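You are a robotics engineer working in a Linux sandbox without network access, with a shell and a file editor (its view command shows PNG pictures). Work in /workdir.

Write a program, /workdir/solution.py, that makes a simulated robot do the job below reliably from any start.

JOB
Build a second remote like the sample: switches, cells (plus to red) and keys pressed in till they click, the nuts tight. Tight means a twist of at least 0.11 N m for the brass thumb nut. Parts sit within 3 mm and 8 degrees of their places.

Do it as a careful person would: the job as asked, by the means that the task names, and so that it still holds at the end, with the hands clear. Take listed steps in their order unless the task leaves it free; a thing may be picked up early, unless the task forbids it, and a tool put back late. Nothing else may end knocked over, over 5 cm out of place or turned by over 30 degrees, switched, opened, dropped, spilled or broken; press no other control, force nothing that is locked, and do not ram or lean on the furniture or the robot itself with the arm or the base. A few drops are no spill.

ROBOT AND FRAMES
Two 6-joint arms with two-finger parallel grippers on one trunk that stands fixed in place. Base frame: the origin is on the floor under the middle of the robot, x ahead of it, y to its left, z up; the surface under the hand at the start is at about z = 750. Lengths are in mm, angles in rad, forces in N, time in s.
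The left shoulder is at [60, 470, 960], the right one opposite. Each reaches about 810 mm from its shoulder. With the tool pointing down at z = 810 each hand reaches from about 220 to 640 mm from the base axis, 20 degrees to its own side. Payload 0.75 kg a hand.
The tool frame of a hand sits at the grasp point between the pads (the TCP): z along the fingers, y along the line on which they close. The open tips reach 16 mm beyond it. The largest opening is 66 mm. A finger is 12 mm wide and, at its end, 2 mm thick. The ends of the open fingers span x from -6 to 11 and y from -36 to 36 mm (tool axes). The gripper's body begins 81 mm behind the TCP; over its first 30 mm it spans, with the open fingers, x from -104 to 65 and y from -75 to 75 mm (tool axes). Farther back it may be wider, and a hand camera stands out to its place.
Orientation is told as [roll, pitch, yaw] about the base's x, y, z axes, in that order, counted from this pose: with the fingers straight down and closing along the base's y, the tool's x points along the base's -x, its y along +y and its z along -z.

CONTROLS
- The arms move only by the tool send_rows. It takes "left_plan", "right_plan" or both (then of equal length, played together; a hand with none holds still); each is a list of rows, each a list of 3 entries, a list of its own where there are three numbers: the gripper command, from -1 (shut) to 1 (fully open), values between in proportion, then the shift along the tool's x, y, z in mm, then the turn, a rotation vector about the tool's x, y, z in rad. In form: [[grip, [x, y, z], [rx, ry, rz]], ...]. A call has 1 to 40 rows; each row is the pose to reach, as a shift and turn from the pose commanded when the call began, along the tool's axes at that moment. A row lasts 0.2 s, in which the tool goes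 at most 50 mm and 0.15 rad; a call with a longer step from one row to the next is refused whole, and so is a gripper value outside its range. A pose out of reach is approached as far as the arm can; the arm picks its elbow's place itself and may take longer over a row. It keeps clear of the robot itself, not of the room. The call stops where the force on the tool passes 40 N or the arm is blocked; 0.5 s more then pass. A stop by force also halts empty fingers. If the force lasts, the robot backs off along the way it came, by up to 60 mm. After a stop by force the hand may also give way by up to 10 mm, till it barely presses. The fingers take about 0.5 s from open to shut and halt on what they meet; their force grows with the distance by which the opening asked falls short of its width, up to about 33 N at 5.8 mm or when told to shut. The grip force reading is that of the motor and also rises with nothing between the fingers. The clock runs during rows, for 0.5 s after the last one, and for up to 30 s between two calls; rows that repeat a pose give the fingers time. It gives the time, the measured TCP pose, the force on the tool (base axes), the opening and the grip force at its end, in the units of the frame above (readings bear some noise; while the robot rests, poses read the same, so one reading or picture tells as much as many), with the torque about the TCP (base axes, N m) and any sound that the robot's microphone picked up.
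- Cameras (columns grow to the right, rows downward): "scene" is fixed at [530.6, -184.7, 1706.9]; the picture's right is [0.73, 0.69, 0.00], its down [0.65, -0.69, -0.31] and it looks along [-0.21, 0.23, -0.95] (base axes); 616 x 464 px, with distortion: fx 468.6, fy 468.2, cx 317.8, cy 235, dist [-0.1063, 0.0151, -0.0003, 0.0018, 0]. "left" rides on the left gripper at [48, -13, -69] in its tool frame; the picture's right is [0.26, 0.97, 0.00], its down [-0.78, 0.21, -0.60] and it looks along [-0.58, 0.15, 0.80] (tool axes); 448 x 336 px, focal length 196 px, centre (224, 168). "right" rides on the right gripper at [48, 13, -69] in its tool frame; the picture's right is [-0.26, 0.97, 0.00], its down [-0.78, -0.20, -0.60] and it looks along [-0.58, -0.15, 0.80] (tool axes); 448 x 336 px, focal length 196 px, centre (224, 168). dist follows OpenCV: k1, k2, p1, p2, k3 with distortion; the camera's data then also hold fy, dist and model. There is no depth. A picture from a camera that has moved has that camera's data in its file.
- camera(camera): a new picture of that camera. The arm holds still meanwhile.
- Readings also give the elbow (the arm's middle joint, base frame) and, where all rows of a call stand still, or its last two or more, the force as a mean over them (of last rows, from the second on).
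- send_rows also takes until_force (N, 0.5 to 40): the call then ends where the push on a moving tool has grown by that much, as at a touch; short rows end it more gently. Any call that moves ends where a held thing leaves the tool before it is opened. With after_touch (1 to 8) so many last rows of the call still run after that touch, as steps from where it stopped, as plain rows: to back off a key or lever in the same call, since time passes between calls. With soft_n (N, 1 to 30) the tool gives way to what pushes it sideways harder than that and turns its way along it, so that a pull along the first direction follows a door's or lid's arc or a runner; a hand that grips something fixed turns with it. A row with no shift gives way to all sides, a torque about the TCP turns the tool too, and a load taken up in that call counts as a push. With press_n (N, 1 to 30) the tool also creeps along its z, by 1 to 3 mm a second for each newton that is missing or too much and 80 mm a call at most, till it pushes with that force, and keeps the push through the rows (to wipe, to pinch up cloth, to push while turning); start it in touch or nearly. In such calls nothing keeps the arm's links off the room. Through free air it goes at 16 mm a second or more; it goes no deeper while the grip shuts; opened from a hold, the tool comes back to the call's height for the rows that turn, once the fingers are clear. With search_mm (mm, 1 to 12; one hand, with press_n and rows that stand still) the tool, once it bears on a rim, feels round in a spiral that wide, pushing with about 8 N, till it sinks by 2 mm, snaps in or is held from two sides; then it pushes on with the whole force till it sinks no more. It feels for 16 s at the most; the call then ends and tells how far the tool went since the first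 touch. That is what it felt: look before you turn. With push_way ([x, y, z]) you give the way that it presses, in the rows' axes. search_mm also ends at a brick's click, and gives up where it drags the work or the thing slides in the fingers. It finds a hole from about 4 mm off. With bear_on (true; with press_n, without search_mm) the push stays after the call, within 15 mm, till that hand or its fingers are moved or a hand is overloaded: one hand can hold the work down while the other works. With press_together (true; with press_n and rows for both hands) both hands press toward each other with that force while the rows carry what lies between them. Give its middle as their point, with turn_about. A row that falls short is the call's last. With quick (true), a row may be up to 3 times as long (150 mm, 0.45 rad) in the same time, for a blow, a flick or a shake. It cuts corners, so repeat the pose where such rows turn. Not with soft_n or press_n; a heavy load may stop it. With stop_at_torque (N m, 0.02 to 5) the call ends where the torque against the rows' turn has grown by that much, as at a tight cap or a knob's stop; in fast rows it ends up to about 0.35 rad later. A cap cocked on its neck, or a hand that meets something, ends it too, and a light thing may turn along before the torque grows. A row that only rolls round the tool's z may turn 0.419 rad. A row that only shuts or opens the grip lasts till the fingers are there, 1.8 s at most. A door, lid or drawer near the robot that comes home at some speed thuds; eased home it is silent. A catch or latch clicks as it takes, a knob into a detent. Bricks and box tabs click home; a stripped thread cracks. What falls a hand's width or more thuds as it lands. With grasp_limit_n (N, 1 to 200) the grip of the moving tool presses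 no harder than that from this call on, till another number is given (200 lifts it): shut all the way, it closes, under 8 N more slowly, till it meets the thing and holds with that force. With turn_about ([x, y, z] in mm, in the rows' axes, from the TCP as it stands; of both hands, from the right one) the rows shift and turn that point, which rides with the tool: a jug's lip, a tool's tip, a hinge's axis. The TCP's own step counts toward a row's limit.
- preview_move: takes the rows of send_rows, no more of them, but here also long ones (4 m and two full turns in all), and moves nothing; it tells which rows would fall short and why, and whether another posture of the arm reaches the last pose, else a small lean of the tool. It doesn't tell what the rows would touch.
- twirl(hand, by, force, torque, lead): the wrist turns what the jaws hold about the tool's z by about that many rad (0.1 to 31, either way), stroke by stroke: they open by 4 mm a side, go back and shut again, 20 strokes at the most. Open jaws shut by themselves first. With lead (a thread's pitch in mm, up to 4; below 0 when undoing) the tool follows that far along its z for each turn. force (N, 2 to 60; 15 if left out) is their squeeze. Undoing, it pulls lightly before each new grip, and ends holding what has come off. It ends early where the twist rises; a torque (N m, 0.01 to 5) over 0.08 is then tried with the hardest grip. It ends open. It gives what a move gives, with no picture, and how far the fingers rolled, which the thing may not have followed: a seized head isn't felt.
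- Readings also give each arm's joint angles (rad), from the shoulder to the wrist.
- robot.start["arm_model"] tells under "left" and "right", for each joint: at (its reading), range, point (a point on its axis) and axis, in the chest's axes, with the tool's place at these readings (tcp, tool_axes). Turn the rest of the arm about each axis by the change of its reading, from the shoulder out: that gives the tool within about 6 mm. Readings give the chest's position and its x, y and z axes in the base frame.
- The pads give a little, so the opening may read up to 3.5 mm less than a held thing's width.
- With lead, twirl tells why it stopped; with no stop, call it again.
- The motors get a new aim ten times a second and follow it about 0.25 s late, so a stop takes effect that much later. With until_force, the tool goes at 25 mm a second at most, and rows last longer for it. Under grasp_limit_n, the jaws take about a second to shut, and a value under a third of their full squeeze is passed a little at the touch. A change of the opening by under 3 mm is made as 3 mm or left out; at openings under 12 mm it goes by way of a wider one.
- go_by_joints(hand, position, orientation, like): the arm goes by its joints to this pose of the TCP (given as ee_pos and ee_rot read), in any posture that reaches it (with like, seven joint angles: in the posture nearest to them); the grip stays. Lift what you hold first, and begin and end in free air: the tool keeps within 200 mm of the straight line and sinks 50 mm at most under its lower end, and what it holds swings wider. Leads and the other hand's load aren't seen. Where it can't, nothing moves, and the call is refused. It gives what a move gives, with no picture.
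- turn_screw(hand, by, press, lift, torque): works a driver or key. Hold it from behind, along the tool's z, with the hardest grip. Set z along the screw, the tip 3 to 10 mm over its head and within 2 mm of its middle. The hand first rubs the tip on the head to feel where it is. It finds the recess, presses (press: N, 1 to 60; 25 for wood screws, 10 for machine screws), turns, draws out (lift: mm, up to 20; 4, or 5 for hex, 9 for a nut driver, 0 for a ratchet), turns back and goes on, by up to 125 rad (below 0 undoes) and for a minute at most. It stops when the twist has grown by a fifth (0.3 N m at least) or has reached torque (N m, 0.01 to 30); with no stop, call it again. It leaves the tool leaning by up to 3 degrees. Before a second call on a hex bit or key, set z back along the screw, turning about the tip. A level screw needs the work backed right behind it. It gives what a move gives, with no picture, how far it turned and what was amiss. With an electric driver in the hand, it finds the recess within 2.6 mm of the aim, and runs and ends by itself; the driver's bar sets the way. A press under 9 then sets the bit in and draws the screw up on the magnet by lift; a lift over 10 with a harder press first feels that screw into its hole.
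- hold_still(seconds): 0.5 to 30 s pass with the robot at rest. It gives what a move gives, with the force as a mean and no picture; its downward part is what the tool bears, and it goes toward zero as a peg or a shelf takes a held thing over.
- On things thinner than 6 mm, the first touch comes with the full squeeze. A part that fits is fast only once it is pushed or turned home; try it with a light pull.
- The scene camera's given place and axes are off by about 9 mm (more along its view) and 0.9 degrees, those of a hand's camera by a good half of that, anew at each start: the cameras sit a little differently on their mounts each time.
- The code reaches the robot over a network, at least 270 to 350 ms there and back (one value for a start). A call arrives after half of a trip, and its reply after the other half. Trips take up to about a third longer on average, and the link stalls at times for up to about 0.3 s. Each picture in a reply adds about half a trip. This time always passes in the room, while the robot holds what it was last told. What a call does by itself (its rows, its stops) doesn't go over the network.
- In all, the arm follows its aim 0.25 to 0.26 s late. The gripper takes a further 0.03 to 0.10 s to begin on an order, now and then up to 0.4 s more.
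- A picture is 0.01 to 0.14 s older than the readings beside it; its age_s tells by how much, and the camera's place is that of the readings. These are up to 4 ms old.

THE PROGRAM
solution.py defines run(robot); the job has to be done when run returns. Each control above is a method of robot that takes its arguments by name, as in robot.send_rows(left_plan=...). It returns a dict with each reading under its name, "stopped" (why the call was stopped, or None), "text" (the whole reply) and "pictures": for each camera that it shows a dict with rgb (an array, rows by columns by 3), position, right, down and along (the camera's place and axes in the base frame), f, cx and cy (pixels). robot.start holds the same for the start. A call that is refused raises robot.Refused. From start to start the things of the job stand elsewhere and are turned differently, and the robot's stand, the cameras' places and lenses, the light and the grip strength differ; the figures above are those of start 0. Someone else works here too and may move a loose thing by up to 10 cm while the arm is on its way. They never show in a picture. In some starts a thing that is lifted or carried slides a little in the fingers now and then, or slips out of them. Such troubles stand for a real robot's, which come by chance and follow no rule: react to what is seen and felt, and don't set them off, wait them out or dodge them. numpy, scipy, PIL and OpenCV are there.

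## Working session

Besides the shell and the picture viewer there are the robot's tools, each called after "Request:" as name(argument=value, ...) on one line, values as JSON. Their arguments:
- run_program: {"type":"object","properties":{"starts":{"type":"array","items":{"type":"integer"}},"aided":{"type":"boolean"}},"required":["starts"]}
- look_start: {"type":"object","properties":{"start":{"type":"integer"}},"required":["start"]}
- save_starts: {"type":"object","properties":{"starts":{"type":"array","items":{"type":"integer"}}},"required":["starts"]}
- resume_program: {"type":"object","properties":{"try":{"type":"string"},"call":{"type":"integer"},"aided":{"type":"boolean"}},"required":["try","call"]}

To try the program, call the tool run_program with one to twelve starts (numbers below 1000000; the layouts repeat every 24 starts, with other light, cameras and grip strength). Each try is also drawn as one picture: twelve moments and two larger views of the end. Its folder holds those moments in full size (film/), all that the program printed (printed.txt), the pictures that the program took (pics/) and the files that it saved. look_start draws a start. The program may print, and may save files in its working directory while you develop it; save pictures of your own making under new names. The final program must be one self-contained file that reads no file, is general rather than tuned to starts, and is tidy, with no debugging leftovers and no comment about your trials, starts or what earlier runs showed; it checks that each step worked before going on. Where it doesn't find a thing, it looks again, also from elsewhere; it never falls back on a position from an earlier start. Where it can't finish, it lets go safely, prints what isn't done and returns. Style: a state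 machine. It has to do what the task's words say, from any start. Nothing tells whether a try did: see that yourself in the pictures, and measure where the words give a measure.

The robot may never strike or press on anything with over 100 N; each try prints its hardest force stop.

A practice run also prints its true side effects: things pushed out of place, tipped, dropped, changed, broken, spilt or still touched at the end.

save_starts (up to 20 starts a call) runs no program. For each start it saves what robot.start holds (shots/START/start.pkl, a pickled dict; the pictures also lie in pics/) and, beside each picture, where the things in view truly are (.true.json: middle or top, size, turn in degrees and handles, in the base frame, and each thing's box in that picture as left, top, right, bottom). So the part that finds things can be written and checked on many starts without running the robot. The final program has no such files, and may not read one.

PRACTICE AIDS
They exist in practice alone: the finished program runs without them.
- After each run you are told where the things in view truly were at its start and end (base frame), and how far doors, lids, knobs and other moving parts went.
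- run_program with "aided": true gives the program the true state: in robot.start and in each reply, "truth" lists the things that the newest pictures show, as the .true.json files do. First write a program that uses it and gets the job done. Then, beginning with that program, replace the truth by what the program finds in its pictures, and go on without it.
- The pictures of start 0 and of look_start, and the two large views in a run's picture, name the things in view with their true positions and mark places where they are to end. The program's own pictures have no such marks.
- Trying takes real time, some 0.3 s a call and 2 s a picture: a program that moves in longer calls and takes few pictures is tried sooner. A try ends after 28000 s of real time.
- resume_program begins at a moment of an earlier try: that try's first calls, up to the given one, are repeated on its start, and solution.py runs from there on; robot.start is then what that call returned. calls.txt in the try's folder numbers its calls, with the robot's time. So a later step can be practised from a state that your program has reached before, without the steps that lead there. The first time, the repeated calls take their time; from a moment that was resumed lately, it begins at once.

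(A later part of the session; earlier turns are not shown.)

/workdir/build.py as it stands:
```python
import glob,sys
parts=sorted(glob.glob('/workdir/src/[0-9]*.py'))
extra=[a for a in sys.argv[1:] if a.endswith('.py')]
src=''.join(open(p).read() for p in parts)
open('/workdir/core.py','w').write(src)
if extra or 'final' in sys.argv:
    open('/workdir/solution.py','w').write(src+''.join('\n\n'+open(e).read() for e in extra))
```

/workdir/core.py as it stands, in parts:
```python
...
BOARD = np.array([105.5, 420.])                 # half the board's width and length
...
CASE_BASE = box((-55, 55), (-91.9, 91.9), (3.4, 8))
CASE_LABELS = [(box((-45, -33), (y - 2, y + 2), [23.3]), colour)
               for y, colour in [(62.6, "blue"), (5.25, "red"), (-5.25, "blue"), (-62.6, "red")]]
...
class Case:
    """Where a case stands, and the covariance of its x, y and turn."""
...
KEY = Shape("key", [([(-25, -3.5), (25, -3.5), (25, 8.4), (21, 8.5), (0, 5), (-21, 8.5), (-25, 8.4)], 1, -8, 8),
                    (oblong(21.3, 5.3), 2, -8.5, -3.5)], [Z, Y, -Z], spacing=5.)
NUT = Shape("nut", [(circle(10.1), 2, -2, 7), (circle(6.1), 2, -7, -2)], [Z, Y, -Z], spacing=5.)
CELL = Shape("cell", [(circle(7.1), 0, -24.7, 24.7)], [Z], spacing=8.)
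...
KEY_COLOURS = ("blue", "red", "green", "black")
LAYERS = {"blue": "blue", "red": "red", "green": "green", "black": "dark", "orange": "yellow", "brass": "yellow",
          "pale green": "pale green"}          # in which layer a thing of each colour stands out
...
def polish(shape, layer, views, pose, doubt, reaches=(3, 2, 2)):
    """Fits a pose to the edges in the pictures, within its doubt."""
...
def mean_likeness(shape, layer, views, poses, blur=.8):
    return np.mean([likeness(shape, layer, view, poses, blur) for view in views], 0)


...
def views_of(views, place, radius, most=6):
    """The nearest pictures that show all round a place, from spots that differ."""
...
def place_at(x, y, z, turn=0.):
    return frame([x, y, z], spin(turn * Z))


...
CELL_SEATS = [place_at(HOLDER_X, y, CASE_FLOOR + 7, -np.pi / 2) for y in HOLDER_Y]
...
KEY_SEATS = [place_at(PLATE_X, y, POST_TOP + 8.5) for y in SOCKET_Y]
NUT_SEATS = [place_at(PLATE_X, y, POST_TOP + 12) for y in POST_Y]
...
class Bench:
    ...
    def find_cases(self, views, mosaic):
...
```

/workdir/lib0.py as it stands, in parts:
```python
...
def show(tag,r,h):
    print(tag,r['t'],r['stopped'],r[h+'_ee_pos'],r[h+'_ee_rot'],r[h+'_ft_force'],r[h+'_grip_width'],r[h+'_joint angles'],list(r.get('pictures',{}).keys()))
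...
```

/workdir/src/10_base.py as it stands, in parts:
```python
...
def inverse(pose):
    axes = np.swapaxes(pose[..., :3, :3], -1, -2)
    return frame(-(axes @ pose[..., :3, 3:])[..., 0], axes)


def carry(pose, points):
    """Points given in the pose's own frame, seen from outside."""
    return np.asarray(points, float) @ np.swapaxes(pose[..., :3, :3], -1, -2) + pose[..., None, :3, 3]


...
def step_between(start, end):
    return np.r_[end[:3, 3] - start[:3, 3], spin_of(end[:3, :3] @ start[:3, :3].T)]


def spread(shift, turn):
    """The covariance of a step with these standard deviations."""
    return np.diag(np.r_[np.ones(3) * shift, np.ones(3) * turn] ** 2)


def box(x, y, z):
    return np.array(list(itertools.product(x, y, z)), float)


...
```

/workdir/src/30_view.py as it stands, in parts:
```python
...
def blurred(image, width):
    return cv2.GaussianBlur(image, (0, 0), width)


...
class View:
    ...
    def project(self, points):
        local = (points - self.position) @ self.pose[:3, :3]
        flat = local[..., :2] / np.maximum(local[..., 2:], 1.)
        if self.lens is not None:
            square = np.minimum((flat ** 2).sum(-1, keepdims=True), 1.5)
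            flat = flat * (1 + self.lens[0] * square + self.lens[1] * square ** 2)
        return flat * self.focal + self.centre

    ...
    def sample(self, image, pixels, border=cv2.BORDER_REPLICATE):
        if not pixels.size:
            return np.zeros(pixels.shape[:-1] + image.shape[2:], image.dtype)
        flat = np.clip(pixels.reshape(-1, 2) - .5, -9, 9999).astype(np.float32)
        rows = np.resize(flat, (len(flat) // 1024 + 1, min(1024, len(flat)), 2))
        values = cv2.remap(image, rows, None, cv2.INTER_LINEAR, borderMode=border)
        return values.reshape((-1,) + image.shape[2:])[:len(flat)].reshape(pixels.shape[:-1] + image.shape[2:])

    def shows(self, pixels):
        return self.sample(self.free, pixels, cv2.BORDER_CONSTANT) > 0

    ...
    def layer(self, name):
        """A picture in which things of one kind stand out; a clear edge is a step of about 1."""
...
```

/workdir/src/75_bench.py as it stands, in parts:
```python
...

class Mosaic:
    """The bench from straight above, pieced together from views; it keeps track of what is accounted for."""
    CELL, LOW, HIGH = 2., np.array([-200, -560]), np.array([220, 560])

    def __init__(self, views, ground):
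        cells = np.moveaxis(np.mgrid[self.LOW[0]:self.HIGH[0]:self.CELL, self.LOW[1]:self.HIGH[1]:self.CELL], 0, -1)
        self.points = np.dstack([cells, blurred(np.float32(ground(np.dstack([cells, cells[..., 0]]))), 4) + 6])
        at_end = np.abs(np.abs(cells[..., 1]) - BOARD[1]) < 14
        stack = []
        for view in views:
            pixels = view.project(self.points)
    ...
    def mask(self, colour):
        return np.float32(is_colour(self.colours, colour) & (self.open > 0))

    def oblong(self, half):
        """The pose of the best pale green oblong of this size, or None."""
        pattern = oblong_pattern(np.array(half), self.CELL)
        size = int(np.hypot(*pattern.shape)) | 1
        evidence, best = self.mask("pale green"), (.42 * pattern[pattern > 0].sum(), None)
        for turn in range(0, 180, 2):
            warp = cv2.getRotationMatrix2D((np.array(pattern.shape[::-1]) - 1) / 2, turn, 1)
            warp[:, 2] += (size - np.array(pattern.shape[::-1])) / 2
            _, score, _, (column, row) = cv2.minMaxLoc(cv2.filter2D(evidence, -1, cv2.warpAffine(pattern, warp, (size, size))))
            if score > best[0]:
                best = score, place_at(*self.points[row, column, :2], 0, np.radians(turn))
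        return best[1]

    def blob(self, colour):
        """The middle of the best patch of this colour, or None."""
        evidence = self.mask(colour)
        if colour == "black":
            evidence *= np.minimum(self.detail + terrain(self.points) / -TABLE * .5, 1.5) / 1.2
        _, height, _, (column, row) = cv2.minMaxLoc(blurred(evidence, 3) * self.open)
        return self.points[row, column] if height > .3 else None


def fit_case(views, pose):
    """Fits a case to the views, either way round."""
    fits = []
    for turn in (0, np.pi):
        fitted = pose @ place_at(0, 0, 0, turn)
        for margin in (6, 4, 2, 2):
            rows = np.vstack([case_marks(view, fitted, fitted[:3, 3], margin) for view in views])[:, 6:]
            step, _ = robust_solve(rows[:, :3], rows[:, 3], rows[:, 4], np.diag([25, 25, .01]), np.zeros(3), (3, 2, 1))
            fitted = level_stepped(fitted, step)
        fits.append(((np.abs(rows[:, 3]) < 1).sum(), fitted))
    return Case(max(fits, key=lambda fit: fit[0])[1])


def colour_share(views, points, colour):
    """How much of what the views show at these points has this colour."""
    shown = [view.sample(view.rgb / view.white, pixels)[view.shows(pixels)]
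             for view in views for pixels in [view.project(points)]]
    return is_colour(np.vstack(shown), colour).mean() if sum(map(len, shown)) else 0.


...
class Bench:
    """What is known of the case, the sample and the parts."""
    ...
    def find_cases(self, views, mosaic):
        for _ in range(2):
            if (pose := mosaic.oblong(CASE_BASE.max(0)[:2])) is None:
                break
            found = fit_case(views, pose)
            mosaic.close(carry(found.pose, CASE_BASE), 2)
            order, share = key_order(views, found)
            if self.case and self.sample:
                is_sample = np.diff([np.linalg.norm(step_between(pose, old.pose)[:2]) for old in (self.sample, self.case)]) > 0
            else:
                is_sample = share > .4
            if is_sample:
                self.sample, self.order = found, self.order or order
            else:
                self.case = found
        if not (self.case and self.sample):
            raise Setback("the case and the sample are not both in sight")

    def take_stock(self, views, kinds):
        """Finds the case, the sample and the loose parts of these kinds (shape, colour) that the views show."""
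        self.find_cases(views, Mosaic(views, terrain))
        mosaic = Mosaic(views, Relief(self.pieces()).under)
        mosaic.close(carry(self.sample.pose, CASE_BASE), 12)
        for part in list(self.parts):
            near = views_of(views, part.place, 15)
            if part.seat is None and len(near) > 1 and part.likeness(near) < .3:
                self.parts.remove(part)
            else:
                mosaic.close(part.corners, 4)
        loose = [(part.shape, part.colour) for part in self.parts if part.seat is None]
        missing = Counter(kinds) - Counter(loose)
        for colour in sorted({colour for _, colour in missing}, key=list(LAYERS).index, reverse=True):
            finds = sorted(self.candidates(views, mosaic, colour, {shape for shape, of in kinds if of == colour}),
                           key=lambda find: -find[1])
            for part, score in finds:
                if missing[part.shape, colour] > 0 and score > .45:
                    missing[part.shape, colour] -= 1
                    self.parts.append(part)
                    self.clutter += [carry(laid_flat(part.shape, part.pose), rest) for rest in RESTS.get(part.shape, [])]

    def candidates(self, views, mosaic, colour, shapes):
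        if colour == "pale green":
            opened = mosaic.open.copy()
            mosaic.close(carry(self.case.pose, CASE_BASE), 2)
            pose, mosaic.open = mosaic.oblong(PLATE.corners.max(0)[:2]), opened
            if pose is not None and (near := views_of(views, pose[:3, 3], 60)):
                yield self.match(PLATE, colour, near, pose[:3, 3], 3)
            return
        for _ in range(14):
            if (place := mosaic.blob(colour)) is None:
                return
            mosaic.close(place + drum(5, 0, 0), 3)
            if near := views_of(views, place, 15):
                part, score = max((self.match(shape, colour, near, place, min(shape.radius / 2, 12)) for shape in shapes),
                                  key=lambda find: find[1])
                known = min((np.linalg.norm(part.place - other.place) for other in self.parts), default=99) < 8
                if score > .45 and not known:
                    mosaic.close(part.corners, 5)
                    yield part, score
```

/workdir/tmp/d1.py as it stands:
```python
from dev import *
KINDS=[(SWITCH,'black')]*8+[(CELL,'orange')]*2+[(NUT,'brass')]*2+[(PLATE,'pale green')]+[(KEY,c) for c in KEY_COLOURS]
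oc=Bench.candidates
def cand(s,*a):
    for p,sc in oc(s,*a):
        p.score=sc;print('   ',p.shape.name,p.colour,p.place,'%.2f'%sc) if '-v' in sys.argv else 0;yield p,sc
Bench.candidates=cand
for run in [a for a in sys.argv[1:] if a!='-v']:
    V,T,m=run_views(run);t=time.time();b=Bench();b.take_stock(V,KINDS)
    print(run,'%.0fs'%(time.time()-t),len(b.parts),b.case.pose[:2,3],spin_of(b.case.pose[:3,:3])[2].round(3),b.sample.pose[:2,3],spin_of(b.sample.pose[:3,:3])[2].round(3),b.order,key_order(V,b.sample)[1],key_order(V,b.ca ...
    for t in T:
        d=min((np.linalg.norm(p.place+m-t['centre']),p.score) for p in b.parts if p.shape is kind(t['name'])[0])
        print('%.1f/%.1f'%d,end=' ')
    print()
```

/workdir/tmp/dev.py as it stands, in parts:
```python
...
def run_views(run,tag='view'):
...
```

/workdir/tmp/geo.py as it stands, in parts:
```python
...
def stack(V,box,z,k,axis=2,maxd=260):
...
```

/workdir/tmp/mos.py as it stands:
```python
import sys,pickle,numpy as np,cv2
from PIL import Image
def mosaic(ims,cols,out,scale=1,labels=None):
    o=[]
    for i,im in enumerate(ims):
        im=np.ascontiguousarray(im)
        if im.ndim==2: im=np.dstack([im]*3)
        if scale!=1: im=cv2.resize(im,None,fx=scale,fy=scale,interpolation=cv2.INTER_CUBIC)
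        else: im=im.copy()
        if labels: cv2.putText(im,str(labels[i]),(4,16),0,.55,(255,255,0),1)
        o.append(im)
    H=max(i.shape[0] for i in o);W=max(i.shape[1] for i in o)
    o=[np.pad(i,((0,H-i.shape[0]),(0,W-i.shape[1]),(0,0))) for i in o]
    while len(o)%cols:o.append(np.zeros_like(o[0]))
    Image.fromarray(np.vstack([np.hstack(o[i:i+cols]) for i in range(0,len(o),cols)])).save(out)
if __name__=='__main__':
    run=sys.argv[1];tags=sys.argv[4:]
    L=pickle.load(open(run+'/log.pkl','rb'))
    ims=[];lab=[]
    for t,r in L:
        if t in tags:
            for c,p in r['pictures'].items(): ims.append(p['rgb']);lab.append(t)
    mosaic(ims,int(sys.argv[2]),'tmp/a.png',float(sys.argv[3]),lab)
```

View /workdir/tmp/a.png

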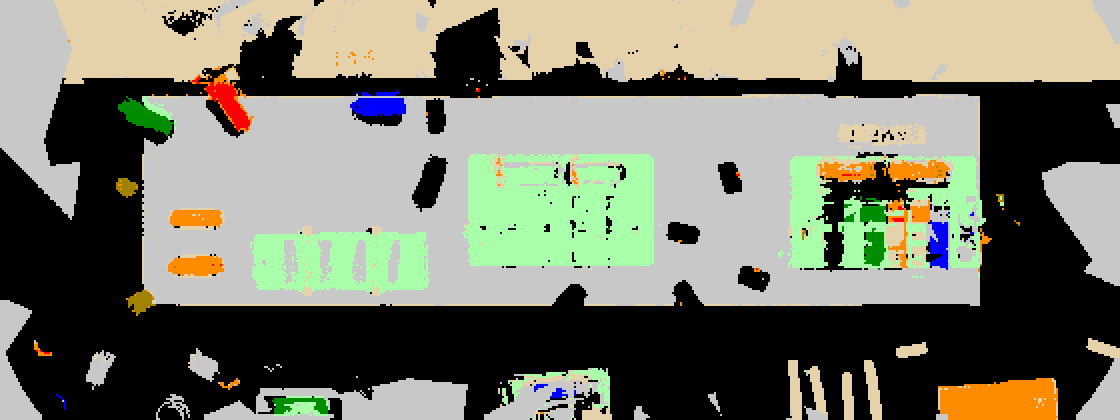

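```bash
cd /workdir; export OMP_NUM_THREADS=1; python3 - <<'E'
def sub(path, old, new, count=1):
    s=open(path).read(); assert old in s, (path, old); open(path,'w').write(s.replace(old,new,count))
b='src/75_bench.py'
sub(b,'np.array([-200, -560]), np.array([220, 560])','np.array([-150, -560]), np.array([220, 560])')
sub(b,'''        evidence, best = self.mask("pale green"), (.42 * pattern[pattern > 0].sum(), None)''','''        evidence = self.mask("pale green") + .6 * sum(self.mask(colour) for colour in KEY_COLOURS[:3] + ("orange",))
        best = .42 * pattern[pattern > 0].sum(), None''')
sub(b,'''cv2.filter2D(evidence, -1, cv2.warpAffine(pattern, warp, (size, size))))''','''cv2.filter2D(evidence, -1, turned, borderType=cv2.BORDER_CONSTANT))''')
sub(b,'''            _, score, _, (column, row) = cv2.minMaxLoc(cv2.filter2D(evidence''','''            turned = cv2.warpAffine(pattern, warp, (size, size))
            _, score, _, (column, row) = cv2.minMaxLoc(cv2.filter2D(evidence''')
sub(b,'''        return best[1]

    def blob''','''        DBG
        return best[1]

    def blob'''.replace('DBG','print(best[0]/pattern[pattern > 0].sum())'))
sub(b,'''        _, height, _, (column, row) = cv2.minMaxLoc(blurred(evidence, 3) * self.open)''','''        afar = np.clip((np.abs(self.points[..., :2] - [10, 0]) - BOARD - 30).max(-1) / 30, 0, .4)
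        _, height, _, (column, row) = cv2.minMaxLoc(blurred(evidence, 3) * self.open * (1 - afar))''')
E
python3 build.py; python3 tmp/d1.py 007_start24 007_start27 -v
```

```text
0.7794689
0.46883342
0.7470425
    plate pale green [  60.2  -219.74   11.47] 0.69
    nut brass [  98.45 -416.82    7.01] 1.04
    nut brass [ -13.   -431.44    1.04] 0.98
    cell orange [  65.29 -363.8     7.07] 1.00
    cell orange [  16.4  -363.49    7.08] 0.99
    cell orange [191.42 401.26  -1.96] 0.48
    cell orange [186.54 466.3   -1.97] 0.49
    switch black [ 98.28 126.34   5.01] 1.11
    switch black [98.22  9.66  5.04] 1.21
    switch black [-119.97  -82.08   -3.99] 1.18
    switch black [-23.73 168.8    4.99] 1.50
    switch black [ -88.03 -125.01    5.01] 1.18
    switch black [-120.92  109.54   -1.  ] 0.91
    key black [ -18.98 -129.74    8.47] 0.90
    switch black [ 77.39 192.88   4.99] 1.59
    switch black [ 32.06 122.1    5.  ] 1.36
    key black [ -82.8 -411.6    8.5] 0.53
    key black [ -94.51 -330.61    8.49] 0.52
    switch black [ 182.87 -337.28    5.  ] 0.60
    key blue [ -94.76 -179.83    8.53] 0.99
007_start24 26s 15 [9.23 0.15] -0.0 [ 11.04 321.88] 0.001 ('blue', 'red', 'green', 'black') 1.0 0.05265642704267909
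0.6/0.7 1.0/1.2 1.0/1.2 1.4/1.1 1.2/1.5 0.9/1.2 1.4/1.6 1.1/0.9 0.9/1.4 1.2/1.0 1.6/1.0 0.6/1.0 0.5/1.0 0.6/1.0 151.2/1.0 232.5/1.0 
0.791546
0.4856703
0.7086876
    plate pale green [  60.19 -220.05   11.5 ] 0.76
    nut brass [ 117.31 -409.38   -1.98] 1.10
    nut brass [ -93.3  -325.17    7.  ] 0.88
    cell orange [  65.35 -364.73    7.1 ] 0.92
    cell orange [  16.93 -364.99    7.08] 1.03
    switch black [ 12.92 128.54   5.01] 1.40
    switch black [-104.8   215.46    4.92] 1.01
    key black [-86.82 -26.96   8.5 ] 0.74
    switch black [-94.49 120.66   5.01] 1.04
    switch black [-99.9  -86.19   5.12] 0.85
    switch black [134.23 -22.83  -3.99] 1.03
    switch black [-98.6   31.48   5.02] 0.97
    switch black [-44.91 127.08   4.99] 1.57
    switch black [-80.46 259.14   5.  ] 1.29
    switch black [ 190.04 -332.29   -4.  ] 0.49
    key black [ 205.74 -249.11   -0.5 ] 0.79
    switch black [ 209.43 -389.53   -4.  ] 0.54
    key green [ -34.87 -338.7     8.5 ] 0.92
    key red [ -22.7  -156.77    8.49] 1.02
    key blue [ -74.6  -177.55    8.49] 1.05
007_start27 23s 17 [9.23 0.19] 0.001 [ 11.01 321.85] 0.001 ('blue', 'red', 'green', 'black') 0.9366666666666666 0.04327731092436975
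0.5/0.8 1.2/1.0 1.1/0.8 1.5/1.4 1.5/1.0 1.9/1.0 0.8/1.0 0.9/1.6 1.5/1.3 0.4/0.9 0.1/1.0 0.7/1.1 0.9/0.9 0.8/1.0 0.6/1.0 0.6/0.9 
```

```bash
cd /workdir; export OMP_NUM_THREADS=1; python3 - <<'E'
def sub(path, old, new, count=1):
    s=open(path).read(); assert old in s, (path, old); open(path,'w').write(s.replace(old,new,count))
b='src/75_bench.py'
sub(b,'        print(best[0]/pattern[pattern > 0].sum())\n','')
sub(b,'best = .42 * pattern','best = .3 * pattern')
sub(b,'''        afar = np.clip((np.abs(self.points[..., :2] - [10, 0]) - BOARD - 30).max(-1) / 30, 0, .4)
''','')
sub(b,'(1 - afar))','(1 - remoteness(self.points)))')
sub(b,'''class Mosaic:''','''def remoteness(points):
    """A handicap for what lies well off the board, among things that are no part of the job."""
    return np.clip((np.abs(points[..., :2] - [10, 0]) - BOARD - 30).max(-1) / 50, 0, .45)


class Mosaic:''')
sub(b,'''    """Fits a case to the views, either way round."""''','''    """Fits a case to the views, either way round; None if its labels do not show."""''')
sub(b,'''        fits.append(((np.abs(rows[:, 3]) < 1).sum(), fitted))
    return Case(max(fits, key=lambda fit: fit[0])[1])
''','''        near = views_of(views, fitted[:3, 3], 30) or views
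        fits.append((np.mean([colour_share(near, carry(fitted, label.mean(0) + box((-4, 4), (-1, 0, 1), [0])), colour)
                              for label, colour in CASE_LABELS]), fitted))
    share, pose = max(fits, key=lambda fit: fit[0])
    print([f[0] for f in fits])
    return Case(pose) if share > .2 else None
''')
sub(b,'''            if (pose := mosaic.oblong(CASE_BASE.max(0)[:2])) is None:
                break
            found = fit_case(views, pose)
''','''            if (pose := mosaic.oblong(CASE_BASE.max(0)[:2])) is None or not (found := fit_case(views, pose)):
                break
''')
sub(b,'''key=list(LAYERS).index, reverse=True):''','''key=lambda colour: (colour == "black", colour)):''')
sub(b,'''                known = min(''','''                score -= remoteness(part.place)
                known = min(''')
E
python3 build.py; python3 tmp/d1.py 007_start24 007_start27
```

```text
[np.float64(0.9166666666666667), np.float64(0.0)]
[np.float64(0.7843434343434343), np.float64(0.0)]
007_start24 28s 17 [9.23 0.15] -0.0 [ 11.04 321.88] 0.001 ('blue', 'red', 'green', 'black') 1.0 0.05265642704267909
0.6/0.7 1.0/1.2 1.0/1.2 1.4/1.1 1.2/1.5 0.9/1.2 1.4/1.6 1.1/0.9 0.9/1.4 1.2/1.0 1.6/1.0 0.6/1.0 0.5/1.0 0.6/1.0 0.5/1.0 0.6/1.1 
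[np.float64(0.8375), np.float64(0.0)]
[np.float64(0.8214285714285714), np.float64(0.0)]
007_start27 25s 17 [9.23 0.19] 0.001 [ 11.01 321.85] 0.001 ('blue', 'red', 'green', 'black') 0.9366666666666666 0.04327731092436975
0.5/0.8 1.2/1.0 1.1/0.8 1.5/1.4 1.5/1.0 1.9/1.0 0.8/1.0 0.9/1.6 1.5/1.3 0.4/0.9 0.1/1.0 0.7/1.1 0.9/0.9 0.8/1.0 0.6/1.0 0.6/0.9 
```

```bash
cd /workdir; export OMP_NUM_THREADS=1; sed -i '/print(\[f\[0\] for f in fits\])/d' src/75_bench.py; python3 build.py
cat > tmp/c1.py <<'E'
from dev import *
ims=[]
for run in('007_start24','007_start27'):
    V,T,m=run_views(run)
    for p in([17,-364,7],[-29,356,18]):
        for v in views_of(V,np.array(p,float),25)[:2]:
            c=v.project(np.array([p],float))[0].astype(int);im=np.pad(v.rgb,((60,60),(60,60),(0,0)))[c[1]+15:c[1]+105,c[0]+15:c[0]+105]
            ims.append(cv2.resize(im.astype(np.uint8),None,fx=3.5,fy=3.5,interpolation=cv2.INTER_CUBIC))
mosaic(ims,4,'tmp/a.png')
E
python3 tmp/c1.py
```

```text
(no output)
```

View /workdir/tmp/a.png

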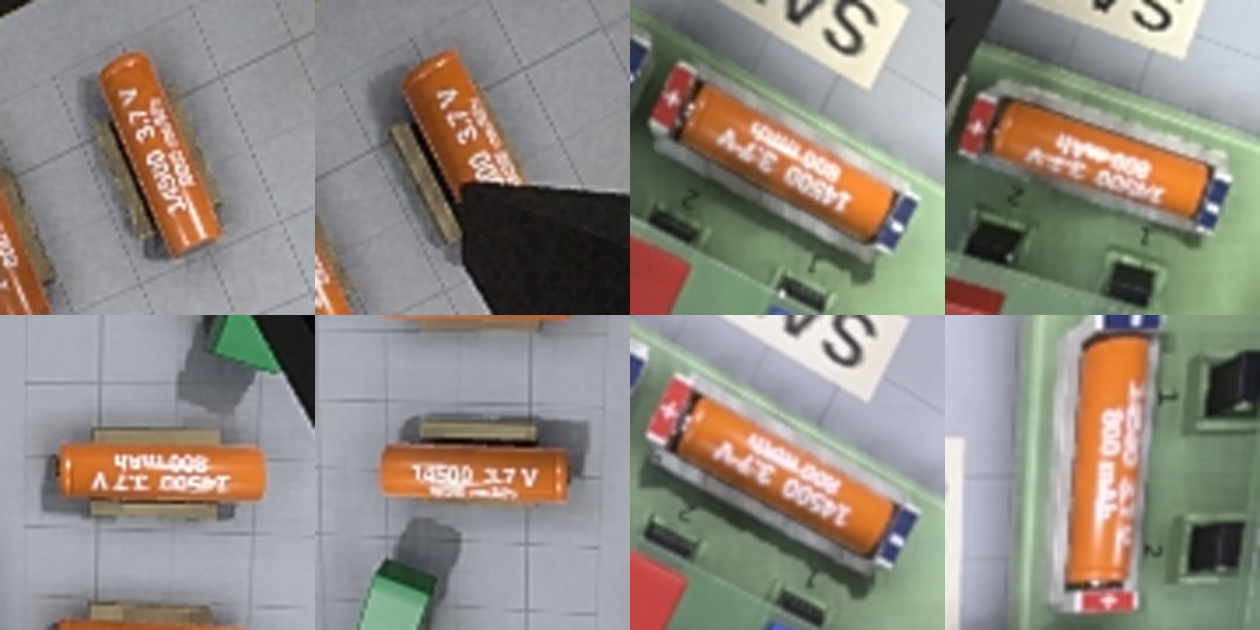

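```bash
cd /workdir; export OMP_NUM_THREADS=1; cat > tmp/c2.py <<'E'
from dev import *
def plus_evidence(views, pose):
    total=[]
    for view in views:
        eye=carry(inverse(pose),[view.position])[0];a0=np.arctan2(eye[2],eye[1])
        ang=a0+np.linspace(-.9,.9,9);xs=np.arange(17,24.1,.5);e=[]
        for s in(1,-1):
            P=np.stack([np.tile(s*xs,(9,1)),np.tile(7*np.cos(ang)[:,None],(1,len(xs))),np.tile(7*np.sin(ang)[:,None],(1,len(xs)))],-1)
            px=view.project(carry(pose,P))
            if not view.shows(px).all(): break
            e.append(view.sample(view.layer('shade'),px).mean(0))
        else: total.append(e)
    return np.array(total)
for run in('007_start24','007_start27'):
    V,T,m=run_views(run);b=Bench();b.find_cases(V,Mosaic(V,terrain));S=b.sample.pose
    for seat,shape,col in [(s,CELL,'orange') for s in CELL_SEATS]+[(s,KEY,c) for s,c in zip(KEY_SEATS,b.order)]+[(s,NUT,'brass') for s in NUT_SEATS]:
        P=S@seat;vs=views_of(V,P[:3,3],15);Q=polish(shape,LAYERS[col],vs,P,spread(2,.02),(4,3,2,2));print(shape.name,len(vs),step_between(seat,inverse(S)@Q),'%.2f'%mean_likeness(shape,LAYERS[col],vs,Q[None])[0])
    P=place_at(16.6,-364,7,-np.pi/2);vs=views_of(V,P[:3,3],25);P=polish(CELL,'yellow',vs,P,spread(2,.02))
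    for e in plus_evidence(vs,P): print((100*(e-e[:,:3].mean(1,keepdims=True))).round().astype(int).tolist())
E
python3 tmp/c2.py
```

```text
cell 5 [-0.01  0.47  0.7   0.   -0.   -0.  ] 0.91
cell 6 [ 0.09  0.86  1.09 -0.   -0.   -0.  ] 0.85
key 5 [-0.41 -0.12  0.7   0.02  0.    0.  ] 1.07
key 6 [ 0.27 -0.16  1.09 -0.01  0.   -0.  ] 0.84
key 5 [-0.35  0.13  0.52  0.01  0.    0.  ] 0.83
key 4 [ 0.24  0.23 -0.21 -0.   -0.   -0.  ] 0.82
nut 4 [-0.01  0.27  0.14  0.   -0.   -0.  ] 1.03
nut 6 [ 0.39 -0.28  1.48 -0.   -0.   -0.  ] 0.91
[[4, 0, -4, -5, -6, -6, -5, -5, -6, -6, -1, 7, 8, 4, 0], [0, 0, 1, 1, 3, 2, 1, 2, 3, 3, 2, 2, 0, -7, -14]]
[[6, 0, -6, -8, -9, -8, -8, -9, -10, -10, -11, -12, -6, 2, 4], [-1, 0, 1, 1, 0, 0, 0, 0, 2, 6, 12, 19, 22, 22, 23]]
[[3, 1, -4, -9, -10, -10, -10, -10, -10, -12, -14, -12, -2, 7, 6], [0, 0, 0, 0, -1, -1, -1, 0, 1, 2, 10, 18, 25, 28, 29]]
[[3, 0, -4, -7, -8, -9, -9, -9, -9, -8, -3, 2, 1, -1, 1], [0, 0, 0, 1, 2, 3, 4, 4, 5, 5, 6, 8, 9, 4, -11]]
[[2, 1, -3, -6, -7, -7, -7, -6, -5, -4, -3, -1, 2, 2, -3], [-1, 0, 0, 0, 0, 0, 1, 2, 3, 5, 6, 9, 12, 14, 12]]
cell 6 [-0.11  0.5   0.97 -0.   -0.    0.  ] 0.86
cell 3 [-0.29  0.38  0.52  0.   -0.    0.01] 0.96
key 5 [ 0.09  0.36  0.59  0.   -0.01 -0.  ] 1.00
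key 6 [-0.17 -0.15  1.28  0.    0.01 -0.  ] 0.88
key 5 [-0.25  0.26  0.48  0.   -0.   -0.  ] 0.89
key 4 [-0.32  0.14 -0.33 -0.   -0.   -0.  ] 0.89
nut 3 [-0.26  0.48  0.52  0.    0.    0.  ] 0.92
nut 4 [ 0.89  0.09  0.67  0.   -0.    0.  ] 0.96
[[0, 0, 0, -1, -1, -1, -1, -4, -6, 10, 18, 8, 0, -7, -18], [1, 0, -1, -1, -1, -1, -1, -1, -1, -2, -2, -1, -1, -1, 1]]
[[0, 0, 0, 0, 0, 0, -1, -3, 8, 21, 15, 8, 2, -5, -11], [0, 0, 0, 0, -1, -1, -2, -3, -4, -4, -4, -5, -5, -4, 0]]
[[0, 0, 0, 0, -1, -2, -3, 0, 7, 13, 12, 3, -7, -22, -43], [3, 0, -2, -2, -2, -2, -1, -2, -2, -2, -2, -2, -2, -1, 1]]
[[2, -1, -1, -1, 0, 0, 0, 0, 2, 9, 9, 3, 1, 6, 17], [0, 0, 0, 0, 2, 3, 5, 6, 7, 7, 6, 6, 5, 6, 7]]
[[2, -1, -2, -2, -2, -2, 0, 3, 7, 12, 13, 12, 14, 19, 27], [-1, 0, 1, 2, 3, 3, 4, 5, 6, 6, 7, 7, 8, 8, 7]]
```

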